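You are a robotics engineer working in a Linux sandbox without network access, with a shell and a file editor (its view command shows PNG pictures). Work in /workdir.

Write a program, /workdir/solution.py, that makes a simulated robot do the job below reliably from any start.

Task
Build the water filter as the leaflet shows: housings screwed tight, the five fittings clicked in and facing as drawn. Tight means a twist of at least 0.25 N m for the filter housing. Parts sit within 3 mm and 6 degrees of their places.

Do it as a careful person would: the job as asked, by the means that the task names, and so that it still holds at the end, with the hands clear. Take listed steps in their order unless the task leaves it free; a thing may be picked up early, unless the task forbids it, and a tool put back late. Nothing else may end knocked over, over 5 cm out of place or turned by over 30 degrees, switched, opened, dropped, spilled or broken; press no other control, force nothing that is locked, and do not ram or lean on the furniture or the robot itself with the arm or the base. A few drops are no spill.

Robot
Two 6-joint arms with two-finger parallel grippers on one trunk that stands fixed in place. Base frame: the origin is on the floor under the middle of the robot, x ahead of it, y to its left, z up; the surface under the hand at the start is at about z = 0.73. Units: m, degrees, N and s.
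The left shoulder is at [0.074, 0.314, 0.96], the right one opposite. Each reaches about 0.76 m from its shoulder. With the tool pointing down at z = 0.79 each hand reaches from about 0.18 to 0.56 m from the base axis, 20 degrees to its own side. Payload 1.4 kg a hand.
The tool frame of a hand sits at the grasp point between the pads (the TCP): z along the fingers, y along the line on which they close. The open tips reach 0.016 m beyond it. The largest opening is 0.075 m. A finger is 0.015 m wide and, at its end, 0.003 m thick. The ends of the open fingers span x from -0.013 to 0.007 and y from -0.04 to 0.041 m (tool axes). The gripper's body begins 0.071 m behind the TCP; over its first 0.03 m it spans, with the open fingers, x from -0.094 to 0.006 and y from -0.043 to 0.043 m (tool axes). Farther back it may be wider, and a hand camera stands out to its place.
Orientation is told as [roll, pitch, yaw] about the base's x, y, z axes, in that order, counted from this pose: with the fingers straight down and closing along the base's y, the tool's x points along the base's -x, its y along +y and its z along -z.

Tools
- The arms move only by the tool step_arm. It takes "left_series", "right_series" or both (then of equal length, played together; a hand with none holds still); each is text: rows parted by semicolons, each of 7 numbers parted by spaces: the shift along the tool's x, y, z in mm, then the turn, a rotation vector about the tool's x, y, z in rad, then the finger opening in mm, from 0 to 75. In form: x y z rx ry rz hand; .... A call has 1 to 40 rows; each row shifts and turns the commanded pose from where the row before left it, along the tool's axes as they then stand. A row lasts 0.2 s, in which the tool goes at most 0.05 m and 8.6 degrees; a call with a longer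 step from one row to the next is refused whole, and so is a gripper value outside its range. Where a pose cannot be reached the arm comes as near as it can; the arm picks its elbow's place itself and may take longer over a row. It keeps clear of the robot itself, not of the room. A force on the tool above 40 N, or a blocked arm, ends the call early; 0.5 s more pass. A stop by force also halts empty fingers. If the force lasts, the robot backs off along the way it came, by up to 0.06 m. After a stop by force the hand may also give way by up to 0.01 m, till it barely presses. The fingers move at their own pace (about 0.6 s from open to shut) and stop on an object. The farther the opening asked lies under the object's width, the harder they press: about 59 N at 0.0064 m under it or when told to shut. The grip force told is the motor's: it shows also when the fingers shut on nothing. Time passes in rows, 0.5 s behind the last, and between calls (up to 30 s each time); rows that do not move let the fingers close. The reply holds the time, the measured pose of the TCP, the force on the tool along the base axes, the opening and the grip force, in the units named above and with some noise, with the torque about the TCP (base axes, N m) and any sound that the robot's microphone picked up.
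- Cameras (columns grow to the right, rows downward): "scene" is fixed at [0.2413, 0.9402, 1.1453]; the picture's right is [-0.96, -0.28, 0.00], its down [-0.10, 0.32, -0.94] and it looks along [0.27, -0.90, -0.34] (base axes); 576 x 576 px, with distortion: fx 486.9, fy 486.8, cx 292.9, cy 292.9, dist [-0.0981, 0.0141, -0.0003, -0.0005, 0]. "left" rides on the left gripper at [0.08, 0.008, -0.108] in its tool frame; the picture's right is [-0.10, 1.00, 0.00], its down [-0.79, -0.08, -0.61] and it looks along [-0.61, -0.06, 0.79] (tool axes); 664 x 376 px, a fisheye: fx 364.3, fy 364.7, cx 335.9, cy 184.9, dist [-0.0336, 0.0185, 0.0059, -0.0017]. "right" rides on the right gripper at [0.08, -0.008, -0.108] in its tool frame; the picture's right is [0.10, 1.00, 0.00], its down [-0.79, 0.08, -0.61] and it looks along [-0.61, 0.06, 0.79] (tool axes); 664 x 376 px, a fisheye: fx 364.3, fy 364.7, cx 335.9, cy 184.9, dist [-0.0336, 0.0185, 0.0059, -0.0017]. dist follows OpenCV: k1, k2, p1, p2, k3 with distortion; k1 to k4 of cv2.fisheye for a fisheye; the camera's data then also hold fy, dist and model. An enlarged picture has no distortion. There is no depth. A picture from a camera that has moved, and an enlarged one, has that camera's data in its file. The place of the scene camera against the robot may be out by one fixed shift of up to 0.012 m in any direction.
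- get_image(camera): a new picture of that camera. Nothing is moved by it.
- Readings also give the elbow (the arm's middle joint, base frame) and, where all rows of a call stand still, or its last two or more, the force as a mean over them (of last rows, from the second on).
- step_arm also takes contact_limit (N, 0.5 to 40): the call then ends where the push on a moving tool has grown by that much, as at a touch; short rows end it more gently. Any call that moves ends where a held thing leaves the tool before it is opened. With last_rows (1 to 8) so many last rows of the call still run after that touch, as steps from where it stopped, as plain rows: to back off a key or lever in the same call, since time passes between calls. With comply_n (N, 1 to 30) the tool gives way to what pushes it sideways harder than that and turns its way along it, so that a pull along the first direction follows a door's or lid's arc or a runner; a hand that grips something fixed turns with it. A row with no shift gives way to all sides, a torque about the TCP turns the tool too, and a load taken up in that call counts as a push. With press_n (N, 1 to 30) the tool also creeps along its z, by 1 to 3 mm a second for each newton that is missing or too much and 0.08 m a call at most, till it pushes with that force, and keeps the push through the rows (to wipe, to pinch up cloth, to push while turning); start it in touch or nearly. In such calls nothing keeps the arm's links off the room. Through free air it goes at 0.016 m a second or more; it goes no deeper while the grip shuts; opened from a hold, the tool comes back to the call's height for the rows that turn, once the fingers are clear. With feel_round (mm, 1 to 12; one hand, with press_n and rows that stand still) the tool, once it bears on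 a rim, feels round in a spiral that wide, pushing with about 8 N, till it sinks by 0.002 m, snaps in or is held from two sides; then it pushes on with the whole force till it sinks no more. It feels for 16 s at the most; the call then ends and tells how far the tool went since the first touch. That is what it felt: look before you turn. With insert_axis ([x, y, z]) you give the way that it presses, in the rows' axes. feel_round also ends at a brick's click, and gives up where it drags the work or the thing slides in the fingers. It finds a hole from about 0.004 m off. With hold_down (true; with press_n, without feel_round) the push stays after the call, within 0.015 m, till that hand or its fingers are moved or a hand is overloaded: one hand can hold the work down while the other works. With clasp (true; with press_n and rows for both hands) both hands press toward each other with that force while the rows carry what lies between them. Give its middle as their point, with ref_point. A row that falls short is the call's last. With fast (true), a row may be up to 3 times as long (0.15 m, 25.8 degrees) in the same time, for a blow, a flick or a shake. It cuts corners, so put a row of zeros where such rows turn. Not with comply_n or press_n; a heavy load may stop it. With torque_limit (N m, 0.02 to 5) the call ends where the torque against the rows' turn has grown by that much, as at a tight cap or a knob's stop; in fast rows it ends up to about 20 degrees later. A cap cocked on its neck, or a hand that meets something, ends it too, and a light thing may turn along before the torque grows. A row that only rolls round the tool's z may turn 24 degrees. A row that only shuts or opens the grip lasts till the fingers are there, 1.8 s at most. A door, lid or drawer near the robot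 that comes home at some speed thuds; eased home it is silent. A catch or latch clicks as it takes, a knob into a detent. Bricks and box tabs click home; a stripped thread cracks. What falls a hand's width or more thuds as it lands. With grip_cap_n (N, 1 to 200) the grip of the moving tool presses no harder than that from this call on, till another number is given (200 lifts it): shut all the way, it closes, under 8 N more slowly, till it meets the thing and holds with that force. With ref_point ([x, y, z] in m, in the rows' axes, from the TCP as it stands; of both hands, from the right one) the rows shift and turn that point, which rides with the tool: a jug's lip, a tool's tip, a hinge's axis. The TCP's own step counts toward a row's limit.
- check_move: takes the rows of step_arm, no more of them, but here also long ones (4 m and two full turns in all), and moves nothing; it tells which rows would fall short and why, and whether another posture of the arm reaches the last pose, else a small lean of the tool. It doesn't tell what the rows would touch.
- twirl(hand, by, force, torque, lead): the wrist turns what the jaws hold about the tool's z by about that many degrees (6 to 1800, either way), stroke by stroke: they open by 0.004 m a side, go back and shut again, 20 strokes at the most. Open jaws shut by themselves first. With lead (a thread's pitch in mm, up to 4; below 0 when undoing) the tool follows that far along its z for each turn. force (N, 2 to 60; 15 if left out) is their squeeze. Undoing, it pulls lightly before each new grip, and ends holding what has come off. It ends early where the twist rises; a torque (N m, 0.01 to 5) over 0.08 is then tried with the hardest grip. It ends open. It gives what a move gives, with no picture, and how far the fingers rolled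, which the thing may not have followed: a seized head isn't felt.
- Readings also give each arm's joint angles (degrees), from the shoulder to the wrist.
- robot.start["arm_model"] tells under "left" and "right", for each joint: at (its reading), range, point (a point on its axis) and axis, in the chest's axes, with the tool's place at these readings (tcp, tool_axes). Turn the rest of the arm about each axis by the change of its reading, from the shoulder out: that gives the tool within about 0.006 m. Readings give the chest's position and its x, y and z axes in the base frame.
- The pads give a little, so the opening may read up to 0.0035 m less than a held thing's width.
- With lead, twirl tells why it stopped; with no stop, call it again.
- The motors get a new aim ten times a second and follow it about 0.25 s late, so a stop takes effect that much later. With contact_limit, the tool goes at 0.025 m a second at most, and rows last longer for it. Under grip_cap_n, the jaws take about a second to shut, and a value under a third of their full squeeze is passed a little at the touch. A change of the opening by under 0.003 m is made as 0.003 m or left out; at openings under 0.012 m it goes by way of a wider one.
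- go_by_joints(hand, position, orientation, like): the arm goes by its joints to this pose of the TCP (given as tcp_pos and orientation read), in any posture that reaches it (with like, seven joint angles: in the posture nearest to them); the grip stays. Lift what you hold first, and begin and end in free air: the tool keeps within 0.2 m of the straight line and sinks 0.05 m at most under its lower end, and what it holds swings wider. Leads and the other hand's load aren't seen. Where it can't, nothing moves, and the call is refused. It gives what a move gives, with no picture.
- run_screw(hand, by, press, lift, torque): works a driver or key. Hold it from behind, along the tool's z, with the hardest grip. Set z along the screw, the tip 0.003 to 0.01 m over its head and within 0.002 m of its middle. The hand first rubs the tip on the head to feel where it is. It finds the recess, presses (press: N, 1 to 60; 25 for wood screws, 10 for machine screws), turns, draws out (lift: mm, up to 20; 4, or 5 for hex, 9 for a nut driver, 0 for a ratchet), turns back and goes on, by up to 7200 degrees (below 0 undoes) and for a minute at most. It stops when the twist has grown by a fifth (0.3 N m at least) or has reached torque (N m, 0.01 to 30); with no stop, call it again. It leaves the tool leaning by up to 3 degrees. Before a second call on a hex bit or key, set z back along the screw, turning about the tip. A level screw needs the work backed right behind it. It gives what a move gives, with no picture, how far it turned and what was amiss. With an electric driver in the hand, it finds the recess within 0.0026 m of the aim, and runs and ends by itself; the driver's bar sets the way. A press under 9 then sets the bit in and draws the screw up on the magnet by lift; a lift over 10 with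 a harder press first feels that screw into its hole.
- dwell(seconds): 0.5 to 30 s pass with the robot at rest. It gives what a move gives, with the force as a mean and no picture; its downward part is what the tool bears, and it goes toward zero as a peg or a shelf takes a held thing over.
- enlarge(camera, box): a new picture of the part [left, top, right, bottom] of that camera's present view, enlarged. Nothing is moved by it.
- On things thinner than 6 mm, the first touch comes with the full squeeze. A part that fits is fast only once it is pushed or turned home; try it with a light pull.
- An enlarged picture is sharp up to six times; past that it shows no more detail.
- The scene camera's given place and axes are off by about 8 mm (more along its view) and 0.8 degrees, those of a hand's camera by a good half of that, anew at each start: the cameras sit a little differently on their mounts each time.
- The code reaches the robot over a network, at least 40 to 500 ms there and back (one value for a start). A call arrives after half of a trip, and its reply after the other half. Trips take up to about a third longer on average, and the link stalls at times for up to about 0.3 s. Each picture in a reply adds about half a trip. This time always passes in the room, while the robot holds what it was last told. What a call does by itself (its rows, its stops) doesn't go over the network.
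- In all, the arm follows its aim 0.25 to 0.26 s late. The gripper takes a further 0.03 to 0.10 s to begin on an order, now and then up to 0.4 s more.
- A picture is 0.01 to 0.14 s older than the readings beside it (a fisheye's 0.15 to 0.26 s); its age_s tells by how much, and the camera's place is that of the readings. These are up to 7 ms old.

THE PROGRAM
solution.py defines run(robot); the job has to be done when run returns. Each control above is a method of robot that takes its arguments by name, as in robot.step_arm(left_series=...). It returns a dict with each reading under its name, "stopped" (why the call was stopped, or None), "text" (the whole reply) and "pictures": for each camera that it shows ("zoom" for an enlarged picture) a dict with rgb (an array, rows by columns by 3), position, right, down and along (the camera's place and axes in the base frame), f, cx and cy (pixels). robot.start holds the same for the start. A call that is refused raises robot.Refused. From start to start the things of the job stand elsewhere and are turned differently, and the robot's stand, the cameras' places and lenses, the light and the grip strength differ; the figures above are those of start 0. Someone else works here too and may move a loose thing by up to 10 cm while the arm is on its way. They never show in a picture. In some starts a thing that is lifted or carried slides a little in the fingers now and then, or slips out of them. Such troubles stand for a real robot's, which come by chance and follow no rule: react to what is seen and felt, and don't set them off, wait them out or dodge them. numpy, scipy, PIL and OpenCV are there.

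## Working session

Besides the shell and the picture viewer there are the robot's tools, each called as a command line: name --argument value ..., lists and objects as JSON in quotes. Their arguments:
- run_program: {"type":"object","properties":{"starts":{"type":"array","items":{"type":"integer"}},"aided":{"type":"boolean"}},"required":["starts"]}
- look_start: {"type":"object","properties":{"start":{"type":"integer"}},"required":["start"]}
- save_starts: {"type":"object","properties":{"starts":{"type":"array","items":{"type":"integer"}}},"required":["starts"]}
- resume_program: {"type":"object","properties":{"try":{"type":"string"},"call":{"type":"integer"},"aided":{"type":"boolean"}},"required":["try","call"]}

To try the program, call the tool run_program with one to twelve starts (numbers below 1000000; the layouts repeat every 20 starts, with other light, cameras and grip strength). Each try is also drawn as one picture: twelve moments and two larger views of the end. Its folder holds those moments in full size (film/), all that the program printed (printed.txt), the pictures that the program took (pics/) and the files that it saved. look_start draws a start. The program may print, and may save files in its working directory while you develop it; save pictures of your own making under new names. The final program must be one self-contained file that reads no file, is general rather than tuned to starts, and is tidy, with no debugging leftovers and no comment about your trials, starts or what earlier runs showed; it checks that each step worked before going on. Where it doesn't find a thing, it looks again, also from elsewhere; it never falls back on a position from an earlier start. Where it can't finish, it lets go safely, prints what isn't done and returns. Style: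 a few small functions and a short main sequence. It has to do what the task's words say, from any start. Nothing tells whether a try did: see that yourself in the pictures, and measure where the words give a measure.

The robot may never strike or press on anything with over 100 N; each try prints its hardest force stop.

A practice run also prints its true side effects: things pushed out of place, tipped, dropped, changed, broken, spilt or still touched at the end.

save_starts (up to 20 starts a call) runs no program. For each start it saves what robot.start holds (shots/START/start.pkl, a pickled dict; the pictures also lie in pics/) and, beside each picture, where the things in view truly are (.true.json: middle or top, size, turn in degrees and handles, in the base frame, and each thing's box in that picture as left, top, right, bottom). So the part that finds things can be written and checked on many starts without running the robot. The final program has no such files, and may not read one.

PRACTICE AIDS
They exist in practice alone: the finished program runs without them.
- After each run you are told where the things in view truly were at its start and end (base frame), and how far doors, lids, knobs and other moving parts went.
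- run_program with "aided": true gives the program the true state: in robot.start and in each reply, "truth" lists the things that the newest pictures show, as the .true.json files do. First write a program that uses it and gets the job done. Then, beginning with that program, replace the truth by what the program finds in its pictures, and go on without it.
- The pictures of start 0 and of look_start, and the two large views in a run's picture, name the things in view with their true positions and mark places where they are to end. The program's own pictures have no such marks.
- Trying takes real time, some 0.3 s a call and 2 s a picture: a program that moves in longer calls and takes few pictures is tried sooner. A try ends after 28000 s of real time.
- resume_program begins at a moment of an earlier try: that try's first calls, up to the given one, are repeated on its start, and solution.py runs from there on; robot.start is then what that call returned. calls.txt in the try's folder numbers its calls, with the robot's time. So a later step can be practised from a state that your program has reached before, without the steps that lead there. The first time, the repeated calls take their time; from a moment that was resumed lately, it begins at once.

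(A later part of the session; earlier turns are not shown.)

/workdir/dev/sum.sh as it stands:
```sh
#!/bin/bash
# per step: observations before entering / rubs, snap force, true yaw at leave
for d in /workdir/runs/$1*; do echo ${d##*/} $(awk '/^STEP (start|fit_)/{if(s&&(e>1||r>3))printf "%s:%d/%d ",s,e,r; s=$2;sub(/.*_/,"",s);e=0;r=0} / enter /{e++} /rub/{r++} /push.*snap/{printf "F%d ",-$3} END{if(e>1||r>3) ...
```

run_program --starts '[32,33,34,35,36,37,38,39,40,41,42,43]' --aided true

```text
start 32: the program ran to its end; ended at 2418 s after 993 calls; force stops 0; side effects: none; picture: runs/050_start32/film.png
truly, at the start (base frame, m): sealing ring middle [0.395, 0.267, 0.755], turned -90.0 degrees; sediment cartridge middle [0.595, 0.345, 0.796], turned -90.0 degrees; centring cap middle [0.495, 0.265, 0.752], turned -90.0 degrees; sealing ring middle [0.395, 0.345, 0.755], turned -90.0 degrees; carbon cartridge middle [0.595, 0.425, 0.796], turned -90.0 degrees; centring cap middle [0.495, 0.345, 0.752], turned -90.0 degrees; sealing ring middle [0.395, 0.423, 0.755], turned -90.0 degrees; resin cartridge middle [0.595, 0.265, 0.796], turned -90.0 degrees; centring cap middle [0.495, 0.425, 0.752], turned -90.0 degrees; top brace middle [0.38, 0.055, 0.751], turned -90.0 degrees; filter housing middle [0.595, -0.155, 0.811], turned -90.0 degrees; filter housing middle [0.595, -0.24, 0.811], turned -90.0 degrees; filter housing middle [0.595, -0.325, 0.811], turned -90.0 degrees; inlet elbow middle [0.385, -0.32, 0.77], turned -90.0 degrees; pressure gauge middle [0.385, -0.265, 0.766], turned -90.0 degrees; drain stopper middle [0.385, -0.14, 0.763], turned -90.0 degrees
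truly, at the end (base frame, m): sealing ring middle [0.567, 0.14, 0.777], turned -119.0 degrees; sealing ring middle [0.566, 0.055, 0.777], turned -123.0 degrees; sealing ring middle [0.566, -0.03, 0.777], turned -141.0 degrees; top brace middle [0.567, 0.056, 0.904], turned -90.0 degrees; filter housing middle [0.567, 0.055, 0.846], turned -20.0 degrees; filter housing middle [0.566, -0.03, 0.846], turned -86.0 degrees; filter housing middle [0.567, 0.14, 0.846], turned -41.0 degrees; inlet elbow middle [0.488, 0.187, 0.784], turned -90.0 degrees; pressure gauge middle [0.487, 0.116, 0.78], turned -91.0 degrees; drain stopper middle [0.487, 0.056, 0.777], turned -91.0 degrees; valve knob middle [0.486, -0.004, 0.78], turned -91.0 degrees; swan-neck spout middle [0.484, -0.096, 0.84], turned -92.0 degrees

start 33: the program ran to its end; ended at 2329 s after 981 calls; force stops 0; side effects: none; picture: runs/050_start33/film.png
truly, at the start (base frame, m): sealing ring middle [0.395, 0.267, 0.755], turned -90.0 degrees; sediment cartridge middle [0.595, 0.345, 0.796], turned -90.0 degrees; centring cap middle [0.495, 0.265, 0.752], turned -90.0 degrees; sealing ring middle [0.395, 0.345, 0.755], turned -90.0 degrees; carbon cartridge middle [0.595, 0.425, 0.796], turned -90.0 degrees; centring cap middle [0.495, 0.345, 0.752], turned -90.0 degrees; sealing ring middle [0.395, 0.423, 0.755], turned -90.0 degrees; resin cartridge middle [0.595, 0.265, 0.796], turned -90.0 degrees; centring cap middle [0.495, 0.425, 0.752], turned -90.0 degrees; top brace middle [0.38, 0.055, 0.751], turned -90.0 degrees; filter housing middle [0.595, -0.155, 0.811], turned -90.0 degrees; filter housing middle [0.595, -0.24, 0.811], turned -90.0 degrees; filter housing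 middle [0.595, -0.325, 0.811], turned -90.0 degrees; inlet elbow middle [0.385, -0.32, 0.77], turned -90.0 degrees; pressure gauge middle [0.385, -0.265, 0.766], turned -90.0 degrees; drain stopper middle [0.385, -0.14, 0.763], turned -90.0 degrees
truly, at the end (base frame, m): sealing ring middle [0.566, 0.139, 0.777], turned -121.0 degrees; sealing ring middle [0.566, 0.054, 0.777], turned -121.0 degrees; sealing ring middle [0.564, -0.031, 0.777], turned -145.0 degrees; top brace middle [0.565, 0.053, 0.904], turned -90.0 degrees; filter housing middle [0.565, 0.054, 0.846], turned -9.0 degrees; filter housing middle [0.564, -0.031, 0.846], turned -88.0 degrees; filter housing middle [0.566, 0.139, 0.846], turned -41.0 degrees; inlet elbow middle [0.487, 0.186, 0.784], turned -91.0 degrees; pressure gauge middle [0.486, 0.115, 0.78], turned -91.0 degrees; drain stopper middle [0.485, 0.055, 0.777], turned -91.0 degrees; valve knob middle [0.485, -0.005, 0.78], turned -90.0 degrees; swan-neck spout middle [0.483, -0.097, 0.84], turned -91.0 degrees

start 34: the program ran to its end; ended at 2275 s after 1010 calls; force stops 0; side effects: none; picture: runs/050_start34/film.png
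truly, at the start (base frame, m): sealing ring middle [0.395, 0.267, 0.755], turned -90.0 degrees; sediment cartridge middle [0.595, 0.345, 0.796], turned -90.0 degrees; centring cap middle [0.495, 0.265, 0.752], turned -90.0 degrees; sealing ring middle [0.395, 0.345, 0.755], turned -90.0 degrees; carbon cartridge middle [0.595, 0.425, 0.796], turned -90.0 degrees; centring cap middle [0.495, 0.345, 0.752], turned -90.0 degrees; sealing ring middle [0.395, 0.423, 0.755], turned -90.0 degrees; resin cartridge middle [0.595, 0.265, 0.796], turned -90.0 degrees; centring cap middle [0.495, 0.425, 0.752], turned -90.0 degrees; top brace middle [0.38, 0.055, 0.751], turned -90.0 degrees; filter housing middle [0.595, -0.155, 0.811], turned -90.0 degrees; filter housing middle [0.595, -0.24, 0.811], turned -90.0 degrees; filter housing middle [0.595, -0.325, 0.811], turned -90.0 degrees; inlet elbow middle [0.385, -0.32, 0.77], turned -90.0 degrees; pressure gauge middle [0.385, -0.265, 0.766], turned -90.0 degrees; drain stopper middle [0.385, -0.14, 0.763], turned -90.0 degrees
truly, at the end (base frame, m): sealing ring middle [0.567, 0.14, 0.777], turned -122.0 degrees; sealing ring middle [0.567, 0.055, 0.777], turned -124.0 degrees; sealing ring middle [0.566, -0.03, 0.777], turned -144.0 degrees; top brace middle [0.566, 0.056, 0.904], turned -90.0 degrees; filter housing middle [0.566, 0.055, 0.846], turned -10.0 degrees; filter housing middle [0.566, -0.03, 0.846], turned -100.0 degrees; filter housing middle [0.567, 0.14, 0.846], turned -40.0 degrees; inlet elbow middle [0.488, 0.187, 0.784], turned -93.0 degrees; pressure gauge middle [0.487, 0.115, 0.78], turned -90.0 degrees; drain stopper middle [0.486, 0.055, 0.777], turned -92.0 degrees; valve knob middle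 [0.486, -0.005, 0.78], turned -90.0 degrees; swan-neck spout middle [0.485, -0.096, 0.84], turned -91.0 degrees

start 35: the program ran to its end; ended at 2608 s after 1180 calls; force stops 0; side effects: none; picture: runs/050_start35/film.png
truly, at the start (base frame, m): sealing ring middle [0.395, 0.267, 0.755], turned -90.0 degrees; sediment cartridge middle [0.595, 0.345, 0.796], turned -90.0 degrees; centring cap middle [0.495, 0.265, 0.752], turned -90.0 degrees; sealing ring middle [0.395, 0.345, 0.755], turned -90.0 degrees; carbon cartridge middle [0.595, 0.425, 0.796], turned -90.0 degrees; centring cap middle [0.495, 0.345, 0.752], turned -90.0 degrees; sealing ring middle [0.395, 0.423, 0.755], turned -90.0 degrees; resin cartridge middle [0.595, 0.265, 0.796], turned -90.0 degrees; centring cap middle [0.495, 0.425, 0.752], turned -90.0 degrees; top brace middle [0.38, 0.055, 0.751], turned -90.0 degrees; filter housing middle [0.595, -0.155, 0.811], turned -90.0 degrees; filter housing middle [0.595, -0.24, 0.811], turned -90.0 degrees; filter housing middle [0.595, -0.325, 0.811], turned -90.0 degrees; inlet elbow middle [0.385, -0.32, 0.77], turned -90.0 degrees; pressure gauge middle [0.385, -0.265, 0.766], turned -90.0 degrees; drain stopper middle [0.385, -0.14, 0.763], turned -90.0 degrees
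truly, at the end (base frame, m): sealing ring middle [0.565, 0.135, 0.777], turned -124.0 degrees; sealing ring middle [0.561, 0.051, 0.777], turned -123.0 degrees; sealing ring middle [0.557, -0.034, 0.777], turned -144.0 degrees; top brace middle [0.561, 0.05, 0.904], turned -93.0 degrees; filter housing middle [0.561, 0.05, 0.846], turned -15.0 degrees; filter housing middle [0.556, -0.034, 0.846], turned -85.0 degrees; filter housing middle [0.566, 0.135, 0.846], turned -143.0 degrees; inlet elbow middle [0.488, 0.186, 0.784], turned -94.0 degrees; pressure gauge middle [0.484, 0.115, 0.78], turned -89.0 degrees; drain stopper middle [0.481, 0.055, 0.777], turned -105.0 degrees; valve knob middle [0.478, -0.005, 0.78], turned -93.0 degrees; swan-neck spout middle [0.472, -0.097, 0.84], turned -95.0 degrees

start 36: the program ran to its end; ended at 2501 s after 1064 calls; force stops 0; side effects: none; picture: runs/050_start36/film.png
truly, at the start (base frame, m): sealing ring middle [0.395, 0.267, 0.755], turned -90.0 degrees; sediment cartridge middle [0.595, 0.345, 0.796], turned -90.0 degrees; centring cap middle [0.495, 0.265, 0.752], turned -90.0 degrees; sealing ring middle [0.395, 0.345, 0.755], turned -90.0 degrees; carbon cartridge middle [0.595, 0.425, 0.796], turned -90.0 degrees; centring cap middle [0.495, 0.345, 0.752], turned -90.0 degrees; sealing ring middle [0.395, 0.423, 0.755], turned -90.0 degrees; resin cartridge middle [0.595, 0.265, 0.796], turned -90.0 degrees; centring cap middle [0.495, 0.425, 0.752], turned -90.0 degrees; top brace middle [0.38, 0.055, 0.751], turned -90.0 degrees; filter housing middle [0.595, -0.155, 0.811], turned -90.0 degrees; filter housing middle [0.595, -0.24, 0.811], turned -90.0 degrees; filter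 housing middle [0.595, -0.325, 0.811], turned -90.0 degrees; inlet elbow middle [0.385, -0.32, 0.77], turned -90.0 degrees; pressure gauge middle [0.385, -0.265, 0.766], turned -90.0 degrees; drain stopper middle [0.385, -0.14, 0.763], turned -90.0 degrees
truly, at the end (base frame, m): sealing ring middle [0.567, 0.14, 0.777], turned -115.0 degrees; sealing ring middle [0.566, 0.055, 0.777], turned -133.0 degrees; sealing ring middle [0.564, -0.029, 0.777], turned -135.0 degrees; top brace middle [0.566, 0.056, 0.904], turned -90.0 degrees; filter housing middle [0.565, 0.055, 0.846], turned -11.0 degrees; filter housing middle [0.564, -0.03, 0.846], turned -100.0 degrees; filter housing middle [0.566, 0.14, 0.846], turned -38.0 degrees; inlet elbow middle [0.487, 0.187, 0.784], turned -90.0 degrees; pressure gauge middle [0.486, 0.116, 0.78], turned -90.0 degrees; drain stopper middle [0.485, 0.056, 0.777], turned -89.0 degrees; valve knob middle [0.485, -0.004, 0.78], turned -91.0 degrees; swan-neck spout middle [0.485, -0.096, 0.84], turned -88.0 degrees

start 37: the program ran to its end; ended at 2471 s after 974 calls; force stops 0; side effects: none; picture: runs/050_start37/film.png
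truly, at the start (base frame, m): sealing ring middle [0.395, 0.267, 0.755], turned -90.0 degrees; sediment cartridge middle [0.595, 0.345, 0.796], turned -90.0 degrees; centring cap middle [0.495, 0.265, 0.752], turned -90.0 degrees; sealing ring middle [0.395, 0.345, 0.755], turned -90.0 degrees; carbon cartridge middle [0.595, 0.425, 0.796], turned -90.0 degrees; centring cap middle [0.495, 0.345, 0.752], turned -90.0 degrees; sealing ring middle [0.395, 0.423, 0.755], turned -90.0 degrees; resin cartridge middle [0.595, 0.265, 0.796], turned -90.0 degrees; centring cap middle [0.495, 0.425, 0.752], turned -90.0 degrees; top brace middle [0.38, 0.055, 0.751], turned -90.0 degrees; filter housing middle [0.595, -0.155, 0.811], turned -90.0 degrees; filter housing middle [0.595, -0.24, 0.811], turned -90.0 degrees; filter housing middle [0.595, -0.325, 0.811], turned -90.0 degrees; inlet elbow middle [0.385, -0.32, 0.77], turned -90.0 degrees; pressure gauge middle [0.385, -0.265, 0.766], turned -90.0 degrees; drain stopper middle [0.385, -0.14, 0.763], turned -90.0 degrees
truly, at the end (base frame, m): sealing ring middle [0.567, 0.139, 0.777], turned -121.0 degrees; sealing ring middle [0.566, 0.054, 0.777], turned -121.0 degrees; sealing ring middle [0.565, -0.03, 0.777], turned -130.0 degrees; top brace middle [0.566, 0.054, 0.904], turned -90.0 degrees; filter housing middle [0.566, 0.054, 0.846], turned -10.0 degrees; filter housing middle [0.565, -0.031, 0.846], turned -100.0 degrees; filter housing middle [0.566, 0.139, 0.846], turned -40.0 degrees; inlet elbow middle [0.487, 0.186, 0.784], turned -91.0 degrees; pressure gauge middle [0.486, 0.115, 0.78], turned -91.0 degrees; drain stopper middle [0.486, 0.055, 0.777], turned -91.0 degrees; valve knob middle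 [0.485, -0.005, 0.78], turned -90.0 degrees; swan-neck spout middle [0.484, -0.097, 0.84], turned -91.0 degrees

start 38: the program ran to its end; ended at 2710 s after 1021 calls; force stops 0; side effects: none; picture: runs/050_start38/film.png
truly, at the start (base frame, m): sealing ring middle [0.395, 0.267, 0.755], turned -90.0 degrees; sediment cartridge middle [0.595, 0.345, 0.796], turned -90.0 degrees; centring cap middle [0.495, 0.265, 0.752], turned -90.0 degrees; sealing ring middle [0.395, 0.345, 0.755], turned -90.0 degrees; carbon cartridge middle [0.595, 0.425, 0.796], turned -90.0 degrees; centring cap middle [0.495, 0.345, 0.752], turned -90.0 degrees; sealing ring middle [0.395, 0.423, 0.755], turned -90.0 degrees; resin cartridge middle [0.595, 0.265, 0.796], turned -90.0 degrees; centring cap middle [0.495, 0.425, 0.752], turned -90.0 degrees; top brace middle [0.38, 0.055, 0.751], turned -90.0 degrees; filter housing middle [0.595, -0.155, 0.811], turned -90.0 degrees; filter housing middle [0.595, -0.24, 0.811], turned -90.0 degrees; filter housing middle [0.595, -0.325, 0.811], turned -90.0 degrees; inlet elbow middle [0.385, -0.32, 0.77], turned -90.0 degrees; pressure gauge middle [0.385, -0.265, 0.766], turned -90.0 degrees; drain stopper middle [0.385, -0.14, 0.763], turned -90.0 degrees
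truly, at the end (base frame, m): sealing ring middle [0.567, 0.14, 0.777], turned -129.0 degrees; sealing ring middle [0.566, 0.055, 0.777], turned -126.0 degrees; sealing ring middle [0.566, -0.03, 0.777], turned -133.0 degrees; top brace middle [0.566, 0.054, 0.904], turned -91.0 degrees; filter housing middle [0.566, 0.055, 0.846], turned -9.0 degrees; filter housing middle [0.565, -0.03, 0.846], turned -97.0 degrees; filter housing middle [0.566, 0.14, 0.846], turned -41.0 degrees; inlet elbow middle [0.487, 0.187, 0.784], turned -92.0 degrees; pressure gauge middle [0.486, 0.115, 0.78], turned -90.0 degrees; drain stopper middle [0.486, 0.055, 0.777], turned -91.0 degrees; valve knob middle [0.486, -0.005, 0.78], turned -90.0 degrees; swan-neck spout middle [0.484, -0.097, 0.84], turned -92.0 degrees

start 39: the program ran to its end; ended at 2455 s after 1060 calls; force stops 0; side effects: none; picture: runs/050_start39/film.png
truly, at the start (base frame, m): sealing ring middle [0.395, 0.267, 0.755], turned -90.0 degrees; sediment cartridge middle [0.595, 0.345, 0.796], turned -90.0 degrees; centring cap middle [0.495, 0.265, 0.752], turned -90.0 degrees; sealing ring middle [0.395, 0.345, 0.755], turned -90.0 degrees; carbon cartridge middle [0.595, 0.425, 0.796], turned -90.0 degrees; centring cap middle [0.495, 0.345, 0.752], turned -90.0 degrees; sealing ring middle [0.395, 0.423, 0.755], turned -90.0 degrees; resin cartridge middle [0.595, 0.265, 0.796], turned -90.0 degrees; centring cap middle [0.495, 0.425, 0.752], turned -90.0 degrees; top brace middle [0.38, 0.055, 0.751], turned -90.0 degrees; filter housing middle [0.595, -0.155, 0.811], turned -90.0 degrees; filter housing middle [0.595, -0.24, 0.811], turned -90.0 degrees; filter housing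 middle [0.595, -0.325, 0.811], turned -90.0 degrees; inlet elbow middle [0.385, -0.32, 0.77], turned -90.0 degrees; pressure gauge middle [0.385, -0.265, 0.766], turned -90.0 degrees; drain stopper middle [0.385, -0.14, 0.763], turned -90.0 degrees
truly, at the end (base frame, m): sealing ring middle [0.567, 0.141, 0.777], turned -122.0 degrees; sealing ring middle [0.566, 0.056, 0.777], turned -122.0 degrees; sealing ring middle [0.567, -0.029, 0.777], turned -139.0 degrees; top brace middle [0.566, 0.055, 0.904], turned -90.0 degrees; filter housing middle [0.566, 0.056, 0.846], turned -10.0 degrees; filter housing middle [0.566, -0.029, 0.846], turned -87.0 degrees; filter housing middle [0.566, 0.141, 0.846], turned -39.0 degrees; inlet elbow middle [0.486, 0.187, 0.784], turned -90.0 degrees; pressure gauge middle [0.486, 0.116, 0.78], turned -90.0 degrees; drain stopper middle [0.486, 0.056, 0.777], turned -92.0 degrees; valve knob middle [0.486, -0.004, 0.78], turned -89.0 degrees; swan-neck spout middle [0.486, -0.096, 0.84], turned -91.0 degrees

start 40: the program ran to its end; ended at 2838 s after 1253 calls; force stops 0; side effects: none; picture: runs/050_start40/film.png
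truly, at the start (base frame, m): sealing ring middle [0.395, 0.267, 0.755], turned -90.0 degrees; sediment cartridge middle [0.595, 0.345, 0.796], turned -90.0 degrees; centring cap middle [0.495, 0.265, 0.752], turned -90.0 degrees; sealing ring middle [0.395, 0.345, 0.755], turned -90.0 degrees; carbon cartridge middle [0.595, 0.425, 0.796], turned -90.0 degrees; centring cap middle [0.495, 0.345, 0.752], turned -90.0 degrees; sealing ring middle [0.395, 0.423, 0.755], turned -90.0 degrees; resin cartridge middle [0.595, 0.265, 0.796], turned -90.0 degrees; centring cap middle [0.495, 0.425, 0.752], turned -90.0 degrees; top brace middle [0.38, 0.055, 0.751], turned -90.0 degrees; filter housing middle [0.595, -0.155, 0.811], turned -90.0 degrees; filter housing middle [0.595, -0.24, 0.811], turned -90.0 degrees; filter housing middle [0.595, -0.325, 0.811], turned -90.0 degrees; inlet elbow middle [0.385, -0.32, 0.77], turned -90.0 degrees; pressure gauge middle [0.385, -0.265, 0.766], turned -90.0 degrees; drain stopper middle [0.385, -0.14, 0.763], turned -90.0 degrees
truly, at the end (base frame, m): sealing ring middle [0.568, 0.14, 0.777], turned -124.0 degrees; sealing ring middle [0.566, 0.055, 0.777], turned -122.0 degrees; sealing ring middle [0.566, -0.03, 0.777], turned -138.0 degrees; top brace middle [0.567, 0.054, 0.904], turned -90.0 degrees; filter housing middle [0.567, 0.055, 0.846], turned -18.0 degrees; filter housing middle [0.566, -0.03, 0.846], turned -87.0 degrees; filter housing middle [0.567, 0.14, 0.846], turned -39.0 degrees; inlet elbow middle [0.385, -0.32, 0.77], turned -90.0 degrees; pressure gauge middle [0.385, -0.265, 0.766], turned -90.0 degrees; drain stopper middle [0.487, 0.055, 0.777], turned -90.0 degrees; valve knob middle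 [0.416, -0.201, 0.759], turned -81.0 degrees; swan-neck spout middle [0.47, -0.207, 0.824], turned -105.0 degrees

start 41: the program ran to its end; ended at 2157 s after 967 calls; force stops 0; side effects: none; picture: runs/050_start41/film.png
truly, at the start (base frame, m): sealing ring middle [0.395, 0.267, 0.755], turned -90.0 degrees; sediment cartridge middle [0.595, 0.345, 0.796], turned -90.0 degrees; centring cap middle [0.495, 0.265, 0.752], turned -90.0 degrees; sealing ring middle [0.395, 0.345, 0.755], turned -90.0 degrees; carbon cartridge middle [0.595, 0.425, 0.796], turned -90.0 degrees; centring cap middle [0.495, 0.345, 0.752], turned -90.0 degrees; sealing ring middle [0.395, 0.423, 0.755], turned -90.0 degrees; resin cartridge middle [0.595, 0.265, 0.796], turned -90.0 degrees; centring cap middle [0.495, 0.425, 0.752], turned -90.0 degrees; top brace middle [0.38, 0.055, 0.751], turned -90.0 degrees; filter housing middle [0.595, -0.155, 0.811], turned -90.0 degrees; filter housing middle [0.595, -0.24, 0.811], turned -90.0 degrees; filter housing middle [0.595, -0.325, 0.811], turned -90.0 degrees; inlet elbow middle [0.385, -0.32, 0.77], turned -90.0 degrees; pressure gauge middle [0.385, -0.265, 0.766], turned -90.0 degrees; drain stopper middle [0.385, -0.14, 0.763], turned -90.0 degrees
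truly, at the end (base frame, m): sealing ring middle [0.566, 0.141, 0.777], turned -122.0 degrees; sealing ring middle [0.566, 0.055, 0.777], turned -121.0 degrees; sealing ring middle [0.566, -0.029, 0.777], turned -132.0 degrees; top brace middle [0.566, 0.055, 0.904], turned -90.0 degrees; filter housing middle [0.566, 0.055, 0.846], turned -10.0 degrees; filter housing middle [0.566, -0.03, 0.846], turned -98.0 degrees; filter housing middle [0.566, 0.14, 0.846], turned -39.0 degrees; inlet elbow middle [0.486, 0.187, 0.784], turned -92.0 degrees; pressure gauge middle [0.486, 0.115, 0.78], turned -90.0 degrees; drain stopper middle [0.486, 0.055, 0.777], turned -90.0 degrees; valve knob middle [0.486, -0.005, 0.78], turned -90.0 degrees; swan-neck spout middle [0.486, -0.096, 0.84], turned -91.0 degrees

start 42: the program ran to its end; ended at 2438 s after 1015 calls; force stops 0; side effects: none; picture: runs/050_start42/film.png
truly, at the start (base frame, m): sealing ring middle [0.395, 0.267, 0.755], turned -90.0 degrees; sediment cartridge middle [0.595, 0.345, 0.796], turned -90.0 degrees; centring cap middle [0.495, 0.265, 0.752], turned -90.0 degrees; sealing ring middle [0.395, 0.345, 0.755], turned -90.0 degrees; carbon cartridge middle [0.595, 0.425, 0.796], turned -90.0 degrees; centring cap middle [0.495, 0.345, 0.752], turned -90.0 degrees; sealing ring middle [0.395, 0.423, 0.755], turned -90.0 degrees; resin cartridge middle [0.595, 0.265, 0.796], turned -90.0 degrees; centring cap middle [0.495, 0.425, 0.752], turned -90.0 degrees; top brace middle [0.38, 0.055, 0.751], turned -90.0 degrees; filter housing middle [0.595, -0.155, 0.811], turned -90.0 degrees; filter housing middle [0.595, -0.24, 0.811], turned -90.0 degrees; filter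 housing middle [0.595, -0.325, 0.811], turned -90.0 degrees; inlet elbow middle [0.385, -0.32, 0.77], turned -90.0 degrees; pressure gauge middle [0.385, -0.265, 0.766], turned -90.0 degrees; drain stopper middle [0.385, -0.14, 0.763], turned -90.0 degrees
truly, at the end (base frame, m): sealing ring middle [0.568, 0.141, 0.777], turned -123.0 degrees; sealing ring middle [0.568, 0.056, 0.777], turned -122.0 degrees; sealing ring middle [0.567, -0.029, 0.777], turned -143.0 degrees; top brace middle [0.568, 0.055, 0.904], turned -90.0 degrees; filter housing middle [0.567, 0.055, 0.846], turned -7.0 degrees; filter housing middle [0.567, -0.03, 0.846], turned -91.0 degrees; filter housing middle [0.568, 0.14, 0.846], turned -38.0 degrees; inlet elbow middle [0.488, 0.187, 0.784], turned -89.0 degrees; pressure gauge middle [0.488, 0.116, 0.78], turned -90.0 degrees; drain stopper middle [0.487, 0.056, 0.777], turned -91.0 degrees; valve knob middle [0.487, -0.004, 0.78], turned -90.0 degrees; swan-neck spout middle [0.487, -0.096, 0.84], turned -90.0 degrees

start 43: the program ran to its end; ended at 2472 s after 1093 calls; force stops 0; side effects: none; picture: runs/050_start43/film.png
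truly, at the start (base frame, m): sealing ring middle [0.395, 0.267, 0.755], turned -90.0 degrees; sediment cartridge middle [0.595, 0.345, 0.796], turned -90.0 degrees; centring cap middle [0.495, 0.265, 0.752], turned -90.0 degrees; sealing ring middle [0.395, 0.345, 0.755], turned -90.0 degrees; carbon cartridge middle [0.595, 0.425, 0.796], turned -90.0 degrees; centring cap middle [0.495, 0.345, 0.752], turned -90.0 degrees; sealing ring middle [0.395, 0.423, 0.755], turned -90.0 degrees; resin cartridge middle [0.595, 0.265, 0.796], turned -90.0 degrees; centring cap middle [0.495, 0.425, 0.752], turned -90.0 degrees; top brace middle [0.38, 0.055, 0.751], turned -90.0 degrees; filter housing middle [0.595, -0.155, 0.811], turned -90.0 degrees; filter housing middle [0.595, -0.24, 0.811], turned -90.0 degrees; filter housing middle [0.595, -0.325, 0.811], turned -90.0 degrees; inlet elbow middle [0.385, -0.32, 0.77], turned -90.0 degrees; pressure gauge middle [0.385, -0.265, 0.766], turned -90.0 degrees; drain stopper middle [0.385, -0.14, 0.763], turned -90.0 degrees
truly, at the end (base frame, m): sealing ring middle [0.567, 0.14, 0.777], turned -122.0 degrees; sealing ring middle [0.567, 0.055, 0.777], turned -118.0 degrees; sealing ring middle [0.567, -0.03, 0.777], turned -148.0 degrees; top brace middle [0.567, 0.056, 0.904], turned -90.0 degrees; filter housing middle [0.567, 0.055, 0.846], turned -10.0 degrees; filter housing middle [0.567, -0.03, 0.846], turned -97.0 degrees; filter housing middle [0.568, 0.14, 0.846], turned -40.0 degrees; inlet elbow middle [0.488, 0.187, 0.784], turned -92.0 degrees; pressure gauge middle [0.487, 0.115, 0.78], turned -91.0 degrees; drain stopper middle [0.487, 0.055, 0.777], turned -91.0 degrees; valve knob middle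 [0.487, -0.005, 0.78], turned -90.0 degrees; swan-neck spout middle [0.485, -0.097, 0.84], turned -93.0 degrees
```

```bash
cd /workdir; dev/sum.sh 050
```

```text
050_start32 sedimentcartridge:2/3 cap2:2/2 cap1:2/2 cap3:2/2 housing3:2/3 housing1:2/4 housing2:2/2 F28 valve:2/3 F24 gauge:2/3 F24 F24 tap:2/2 F28 END t2418 cpu215
Trying again: the cap 2 is not where it was.
050_start33 sedimentcartridge:2/2 carboncartridge:2/2 cap2:2/2 cap3:2/2 housing1:2/2 housing3:2/4 drain:2/2 F24 F28 gauge:2/3 F24 F24 tap:2/3 F28 END t2329 cpu223
  # 92 stopped in row 3 (left hand): the held thing left the tool; the comman {'stopped in row 3 (left hand)': 'the held thing lef
Trying again: the left arm was held up (stopped in row 3 (left hand): the held thing left the tool; the commanded pose is now the 
Trying again: the cap 3 is not where it was.
050_start34 sedimentcartridge:2/2 carboncartridge:2/3 cap1:2/2 cap3:2/2 housing2:2/4 drain:2/2 F28 valve:2/3 F24 gauge:2/4 F24 F24 tap:2/3 F28 END t2275 cpu210
Trying again: the cap 1 is not where it was.
050_start35 sedimentcartridge:2/3 cap3:2/2 drain:2/2 F32 valve:2/2 F28 gauge:2/2 F24 elbow:2/4 F24 F28 END t2608 cpu298
Trying again: the drain is not in the fingers.
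Trying again: the valve is not in the fingers.
Trying again: the gauge is not in the fingers.
Trying again: the tap is not where it was.
050_start36 sedimentcartridge:2/3 carboncartridge:2/2 resincartridge:2/3 cap2:2/2 cap3:2/2 housing2:2/2 housing1:2/2 drain:2/3 F24 valve:2/2 F32 gauge:2/2 F24 elbow:2/2 F24 tap:2/3 F24 F24 END t2501 cpu211
Trying again: no free way for the left hand.
050_start37 sedimentcartridge:2/2 carboncartridge:2/2 cap2:3/5 cap3:2/2 F24 valve:2/2 F28 gauge:2/2 F24 elbow:2/2 F24 F24 END t2470 cpu218
050_start38 sedimentcartridge:2/2 cap3:2/2 housing1:2/2 housing3:2/2 drain:2/2 F24 valve:2/2 F32 gauge:2/3 F24 elbow:2/4 F24 tap:2/4 F32 END t2710 cpu413
050_start39 sedimentcartridge:2/3 carboncartridge:2/2 resincartridge:2/2 cap3:2/2 cap1:2/2 cap2:2/2 housing2:2/2 housing1:2/2 housing3:2/2 drain:2/2 F28 valve:6/16 F28 gauge:2/2 F24 F24 tap:2/3 F24 END t2454 cpu206
050_start40 sedimentcartridge:2/2 carboncartridge:2/3 cap2:2/2 cap1:2/2 cap3:2/2 housing2:2/2 housing3:2/2 drain:2/3 F28 valve:18/68 END t2838 cpu309
Trying again: the valve does not go in.
Trying again: the valve is not in the fingers.
Trying again: the valve is not in the fingers.
Given up: the valve is not in the fingers. Not fitted: valve, gauge, elbow, tap.
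050_start41 carboncartridge:2/2 cap1:2/2 housing3:2/2 drain:2/2 F24 F24 gauge:2/2 F24 F24 tap:2/2 F28 END t2157 cpu375
050_start42 cap1:2/2 cap3:2/2 housing2:2/2 housing1:2/2 housing3:2/2 drain:2/2 valve:2/2 F28 gauge:2/2 F24 elbow:2/2 F24 tap:2/3 F28 END t2438 cpu204
  # 770 stopped in row 12 (right hand): the arm was blocked (hand on something {'stopped in row 12 (right hand)': 'the arm was blo
Trying again: the right arm was held up (row 1 (row 1: the arm can't take that pose from this posture; short by 0.0 m and 3.0 degr
050_start43 sedimentcartridge:2/2 housing3:2/2 drain:2/2 valve:2/3 F28 gauge:2/2 F24 F24 tap:2/3 F28 END t2472 cpu212
Trying again: the ring 2 does not go over its collar.
Trying again: the cap 1 is not where it was.
  # 856 stopped in row 12 (right hand): the arm was blocked (hand on something {'stopped in row 12 (right hand)': 'the arm was blo
Trying again: the right arm was held up (row 1 (row 1: the arm can't take that pose from this posture; short by 0.0 m and 3.0 degr
```

```bash
cd /workdir; grep -n "STEP" runs/050_start35/out.txt | tr '\n' ';' | cut -c1-1600; echo; awk '/STEP fit_housing/{c++} c==1' runs/050_start35/out.txt | cut -c1-170
```

```text
31:STEP fit_ring_ring1 call 29 t73 cpu98;43:STEP fit_ring_ring3 call 58 t132 cpu100;55:STEP fit_ring_ring2 call 89 t199 cpu103;67:STEP fit_on_peg_sedimentcartridge call 122 t272 cpu105;79:STEP fit_on_peg_carboncartridge call 154 t338 cpu108;88:STEP fit_on_peg_resincartridge call 180 t394 cpu110;97:STEP fit_on_peg_cap1 call 205 t446 cpu112;106:STEP fit_on_peg_cap2 call 231 t499 cpu114;115:STEP fit_on_peg_cap3 call 253 t545 cpu116;126:STEP fit_housing_housing3 call 288 t620 cpu119;137:STEP tighten_housing3 call 321 t695 cpu128;189:STEP fit_housing_housing1 call 457 t990 cpu131;200:STEP tighten_housing1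 call 493 t1077 cpu144;240:STEP fit_housing_housing2 call 590 t1306 cpu146;251:STEP tighten_housing2 call 623 t1376 cpu154;282:STEP fit_brace_brace call 711 t1587 cpu157;292:STEP start_fitting_drain call 739 t1652 cpu166;319:STEP fit_fitting_drain call 812 t1810 cpu182;326:STEP start_fitting_valve call 825 t1837 cpu182;353:STEP fit_fitting_valve call 894 t1978 cpu197;359:STEP start_fitting_gauge call 905 t1998 cpu197;386:STEP fit_fitting_gauge call 986 t2178 cpu215;391:STEP start_fitting_elbow call 995 t2194 cpu215;409:STEP fit_fitting_elbow call 1055 t2329 cpu223;417:STEP start_fitting_tap call 1071 t2362 cpu224;441:STEP fit_fitting_tap call 1127 t2502 cpu289;

STEP fit_housing_housing3 call 288 t620 cpu119
HOLD housing 3 right z 94 lean 69 head 10 spin 60 mark -8.4
 291 seize b0.33 [2.0 -1.4 -1.3] housing 3 0.76 d[0.3 2.3 1.0] at[63.3 -378.8 -29.4 0.0 0.5 -0.0] T62,-380,36/-90.0/0 w75.0
 298 take b0.00 [-0.0 0.0 -0.0] housing 3 0.93 d[-1.3 0.6 1.5] at[56.1 -375.5 0.3 0.3 2.9 0.0] T56,-379,65/-90.0/2 w54.4
  eye [-140.4 165.1 150.3]
 302 bring b0.88 [2.6 -5.0 -0.5] [-0.1 -0.1 0.2] housing 3 0.96 d[-0.5 0.1 0.2] at[35.0 80.7 127.2 -0.6 1.2 59.8] T34,80,193/-30.0/1 0.91 0.00 w54.4
 307 bring b0.87 [0.6 0.4 0.7] [0.1 0.0 0.1] housing 3 0.90 d[2.0 -1.9 -0.6] at[34.9 83.4 37.8 0.3 -1.1 60.0] T34,82,104/-30.0/1 0.65 0.00 w54.4
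 310 enter b0.89 [0.8 -0.0 -0.7] [0.0 -0.1 0.1] housing 3 0.88 d[-0.2 0.4 0.1] at[36.3 83.7 20.8 0.6 -0.1 59.7] T36,84,88/-30.0/0 0.77 0.00 w54.4
    rub 313 [-3.5 0.5 -0.2 0.2 0.6 0.4]
    push 316 -5 [-3.0 0.1 1.8 -0.0 0.5 0.2]
 320 leave b0.00 [-1.2 -11.4 -2.4] housing 3 0.51 d[0.0 0.0 0.4] at[34.5 85.0 12.4 1.3 1.1 60.0] T28,84,79/-30.0/3 w68.4
STEP tighten_housing3 call 321 t695 cpu128
STROKE left 58 35 -65
 324 tighten b0.95 [0.1 -1.0 -0.0] housing 3 0.76 d[-0.7 -0.4 0.3] at[33.9 84.6 12.8 0.2 -2.0 60.0] T28,84,79/-30.0/3 0.95 0.99 w67.9
    ~ 328 swing -65 [1.5 -1.1 2.6] M 0.07 w53.9
    ~ 334 swing -65 [-0.6 -1.1 2.0] M 0.11 w54.3
    ~ 341 swing -65 [-0.8 -0.6 0.9] M 0.09 w54.4
    ~ 348 swing -65 [-0.4 -1.6 3.3] M 0.11 w53.9
    ~ 354 swing -65 [-0.6 -0.5 0.6] M 0.06 w54.4
    ~ 361 swing -65 [-0.4 -0.8 1.7] M 0.08 w53.9
    ~ 368 swing -65 [-0.5 -0.2 1.5] M 0.04 w54.4
    ~ 375 swing -65 [-0.3 -1.4 2.9] M 0.03 w53.9
    ~ 382 swing -65 [-0.7 -0.0 -0.0] M 0.06 w54.4
    ~ 388 swing 15 [-0.9 0.2 1.4] M 0.08 w53.9
    ~ 389 swing -5 [-1.1 -0.2 1.0] M 0.12 w53.9
    ~ 390 swing -25 [-1.4 -0.0 1.0] M 0.08 w53.9
    ~ 391 swing -45 [-1.3 0.2 0.6] M 0.07 w53.9
    ~ 392 swing -65 [-0.7 -0.1 0.9] M 0.14 w53.9
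    ~ 397 swing 15 [-0.2 0.8 1.3] M 0.1 w54.4
    ~ 398 swing -5 [-0.3 0.2 1.1] M 0.05 w54.4
    ~ 399 swing -25 [-0.9 -0.2 0.5] M 0.15 w54.4
    ~ 400 swing -45 [-0.8 0.1 0.6] M 0.09 w54.4
    ~ 401 swing -65 [-0.8 -0.2 1.2] M 0.05 w54.4
    ~ 406 swing 15 [-0.5 0.5 0.2] M 0.13 w54.1
    ~ 407 swing -5 [-0.8 0.2 -0.1] M 0.07 w54.1
    ~ 408 swing -25 [-1.1 0.3 -0.5] M 0.07 w54.1
    ~ 409 swing -45 [-1.4 0.0 -0.3] M 0.15 w54.1
    ~ 410 swing -65 [0.9 -3.9 -0.1] M 0.27 w54.1
    ~ 416 swing 32 [1.1 1.3 3.8] M 0.29 w54.4
    ~ 417 swing 29 [2.5 2.2 3.6] M 0.27 w54.4
    ~ 418 swing 26 [2.2 1.3 3.4] M 0.22 w54.3
    ~ 419 swing 23 [3.3 1.3 3.4] M 0.21 w54.0
    ~ 420 swing 3 [6.9 0.8 3.6] M 0.25 w54.0
    ~ 421 swing -0 [8.3 0.4 3.7] M 0.29 w53.6
    ~ 427 swing 32 [-0.2 0.4 2.0] M 0.29 w54.3
    ~ 428 swing 29 [0.6 0.9 1.7] M 0.31 w54.3
    ~ 429 swing 26 [1.7 1.5 1.6] M 0.35 w54.4
    ~ 430 swing 23 [2.9 1.6 2.1] M 0.27 w54.0
    ~ 431 swing 20 [4.2 3.0 1.8] M 0.32 w53.6
    ~ 432 swing 17 [5.3 2.5 2.0] M 0.39 w53.6
    ~ 437 swing 32 [0.4 0.5 2.1] M 0.43 w54.1
    ~ 438 swing 29 [1.4 0.9 1.7] M 0.33 w54.4
    ~ 439 swing 26 [2.2 1.8 1.5] M 0.34 w54.3
    ~ 440 swing 23 [2.2 1.6 1.7] M 0.29 w54.0
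    ~ 441 swing 20 [3.5 1.9 1.9] M 0.25 w53.7
    ~ 442 swing 17 [4.3 1.8 1.6] M 0.44 w53.6
    ~ 447 swing 32 [-0.1 0.3 1.3] M 0.41 w54.1
    ~ 448 swing 29 [0.7 0.7 1.1] M 0.42 w54.1
    ~ 449 swing 26 [0.1 0.1 1.0] M 0.42 w54.1
    ~ 450 swing 23 [-0.3 0.1 1.2] M 0.39 w54.1
    ~ 451 swing 20 [0.8 0.5 1.4] M 0.41 w53.9
    ~ 452 swing 17 [2.0 1.0 1.3] M 0.53 w53.6
 456 tighten b0.00 [-0.0 -0.9 0.3] housing 3 0.69 d[-0.1 0.0 -0.5] at[34.4 85.0 4.5 -0.7 2.2 -0.0] T36,85,71/-141.0/0 1.00 0.68 w65.5
```

```bash
cd /workdir; for s in 32 33 34 35 36 37 38 39 40 41 42 43; do awk -v s=$s '/^STEP tighten/{if(n)print l;l=s" "substr($2,9);n=1;k=0} /^STEP fit_/{if(n)print l;n=0} n&&/swing/{k++; if(k>=9){m=$(NF-1); l=l" "sprintf("%d",m*100)}} n&&/ tighten b/{l=l" "$(NF-3)}' runs/050_start$s/out.txt; done | cut -c1-250
```

```text
32 housing3 T34,86,78/-30.0/0 7 10 9 11 4 9 9 6 7 10 34 17 35 30 24 48 30 41 30 28 37 44 56 T34,86,71/-41.0/0
32 housing1 T34,1,78/-13.0/0 7 6 10 11 10 9 9 8 11 10 8 11 9 32 52 T34,1,71/-20.0/0
32 housing2 T34,-85,78/-79.0/0 5 5 6 9 9 3 4 9 2 8 12 3 14 56 T34,-85,71/-86.0/0
33 housing2 T34,85,78/-31.0/0 1 10 10 2 3 9 8 14 12 17 42 28 18 36 28 43 56 T34,85,71/-41.0/0
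33 housing1 T34,0,78/-1.0/0 4 4 12 14 5 4 9 7 11 5 8 4 17 50 T34,0,71/-9.0/0
33 housing3 T32,-86,78/-80.0/0 10 7 12 7 7 11 5 13 15 15 11 1 15 38 57 T32,-86,71/-88.0/0
34 housing1 T34,85,78/-30.0/0 1 12 11 11 10 6 3 7 8 12 24 13 32 44 22 45 46 35 28 24 40 35 48 50 T34,85,71/-40.0/0
34 housing3 T34,0,78/-1.0/0 13 14 10 14 10 8 7 11 13 14 5 9 11 10 11 17 22 37 28 52 T34,0,71/-10.0/0
34 housing2 T34,-85,78/-92.0/0 11 7 10 13 13 9 14 13 10 7 13 11 15 13 11 27 21 47 40 44 36 33 39 41 54 T34,-85,71/-100.0/0
35 housing3 T28,84,79/-30.0/3 6 8 12 8 7 14 10 5 15 9 5 13 7 7 15 27 28 27 22 21 25 28 28 31 35 27 32 39 43 33 34 28 25 44 41 42 42 39 41 53 T36,85,71/-141.0/0
35 housing1 T34,0,78/-2.0/0 1 6 10 10 9 4 -4 10 11 4 25 21 24 19 8 42 14 35 42 18 26 32 25 19 33 46 47 53 T30,-4,71/-15.0/0
35 housing2 T20,-88,79/-82.0/2 4 13 11 10 7 11 7 4 13 8 23 37 33 26 30 26 38 18 62 T24,-90,71/-85.0/0
36 housing2 T34,85,78/-29.0/0 3 7 6 8 11 6 6 5 4 12 32 22 33 40 47 T34,85,71/-37.0/0
36 housing1 T34,0,78/-3.0/0 11 14 10 8 9 6 8 11 10 7 10 6 10 76 T34,0,71/-11.0/0
36 housing3 T30,-85,79/-89.0/2 4 5 9 7 8 8 11 8 14 9 13 5 6 67 T34,-85,71/-100.0/0
37 housing2 T34,85,78/-30.0/0 6 6 9 14 12 9 3 7 1 15 44 12 31 28 54 T34,85,71/-40.0/0
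37 housing1 T34,0,78/-1.0/0 9 8 11 11 10 6 6 8 11 3 10 4 8 10 15 20 21 47 28 28 44 57 T34,-1,71/-10.0/0
37 housing3 T32,-86,78/-91.0/0 9 12 14 9 7 4 9 13 15 4 1 0 12 6 10 40 33 40 69 T32,-86,71/-100.0/0
38 housing2 T34,85,78/-31.0/0 7 5 6 5 9 8 7 7 7 8 30 28 27 41 40 42 47 20 39 48 T34,85,71/-41.0/0
38 housing1 T34,0,78/-2.0/0 6 11 9 11 4 3 7 8 8 10 10 1 12 53 T34,0,71/-9.0/0
38 housing3 T34,-85,78/-91.0/0 7 2 6 9 6 11 6 14 8 8 7 3 26 37 53 T34,-85,71/-97.0/0
39 housing2 T34,85,78/-30.0/0 11 9 11 8 13 6 -2 15 2 12 34 18 39 13 30 17 34 13 31 53 T34,86,71/-39.0/0
39 housing1 T34,1,78/-1.0/0 11 2 7 14 5 7 2 13 11 7 2 8 21 65 T34,1,71/-10.0/0
39 housing3 T34,-84,78/-78.0/0 11 13 8 6 7 12 13 12 -3 14 14 10 12 28 56 T34,-84,71/-87.0/0
40 housing2 T34,85,78/-30.0/0 5 8 8 11 11 6 8 11 15 6 37 19 23 32 32 45 28 38 33 27 37 50 T34,85,71/-40.0/0
40 housing1 T34,0,78/-11.0/0 5 9 8 10 11 8 3 8 12 11 7 7 4 32 50 T34,0,71/-18.0/0
40 housing3 T34,-85,78/-80.0/0 6 14 10 8 15 5 10 6 13 13 7 10 7 35 53 T34,-85,71/-88.0/0
41 housing1 T32,86,78/-30.0/0 12 6 9 10 6 9 4 3 9 12 33 21 44 32 39 43 40 22 30 44 46 54 T34,85,71/-39.0/0
41 housing2 T34,0,78/-2.0/0 12 9 12 8 7 14 9 7 7 8 11 12 11 11 14 14 28 31 43 53 T34,1,71/-10.0/0
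41 housing3 T34,-85,78/-92.0/0 10 9 10 15 13 7 7 11 12 7 4 10 9 12 6 5 43 54 T34,-85,71/-98.0/0
42 housing2 T34,86,78/-30.0/0 4 11 12 11 8 4 6 9 12 16 46 24 21 47 49 T36,85,71/-39.0/0
42 housing1 T36,1,78/-1.0/0 5 8 7 8 8 1 2 0 6 5 7 5 22 33 26 48 T36,1,71/-7.0/0
42 housing3 T34,-85,78/-79.0/0 4 6 11 9 3 5 6 10 9 8 39 23 37 36 24 25 42 39 33 38 35 37 42 44 55 T34,-85,71/-92.0/0
43 housing2 T34,85,78/-30.0/0 11 7 12 14 11 6 7 9 14 15 21 26 33 32 34 32 47 28 23 41 48 46 54 T36,85,71/-40.0/0
43 housing1 T34,0,78/-1.0/0 5 10 11 11 11 10 7 4 14 9 9 4 11 54 T34,0,71/-10.0/0
43 housing3 T34,-85,78/-89.0/0 10 6 9 13 11 15 1 6 8 9 6 8 9 11 7 9 33 46 48 46 47 38 50 T34,-85,71/-98.0/0
```

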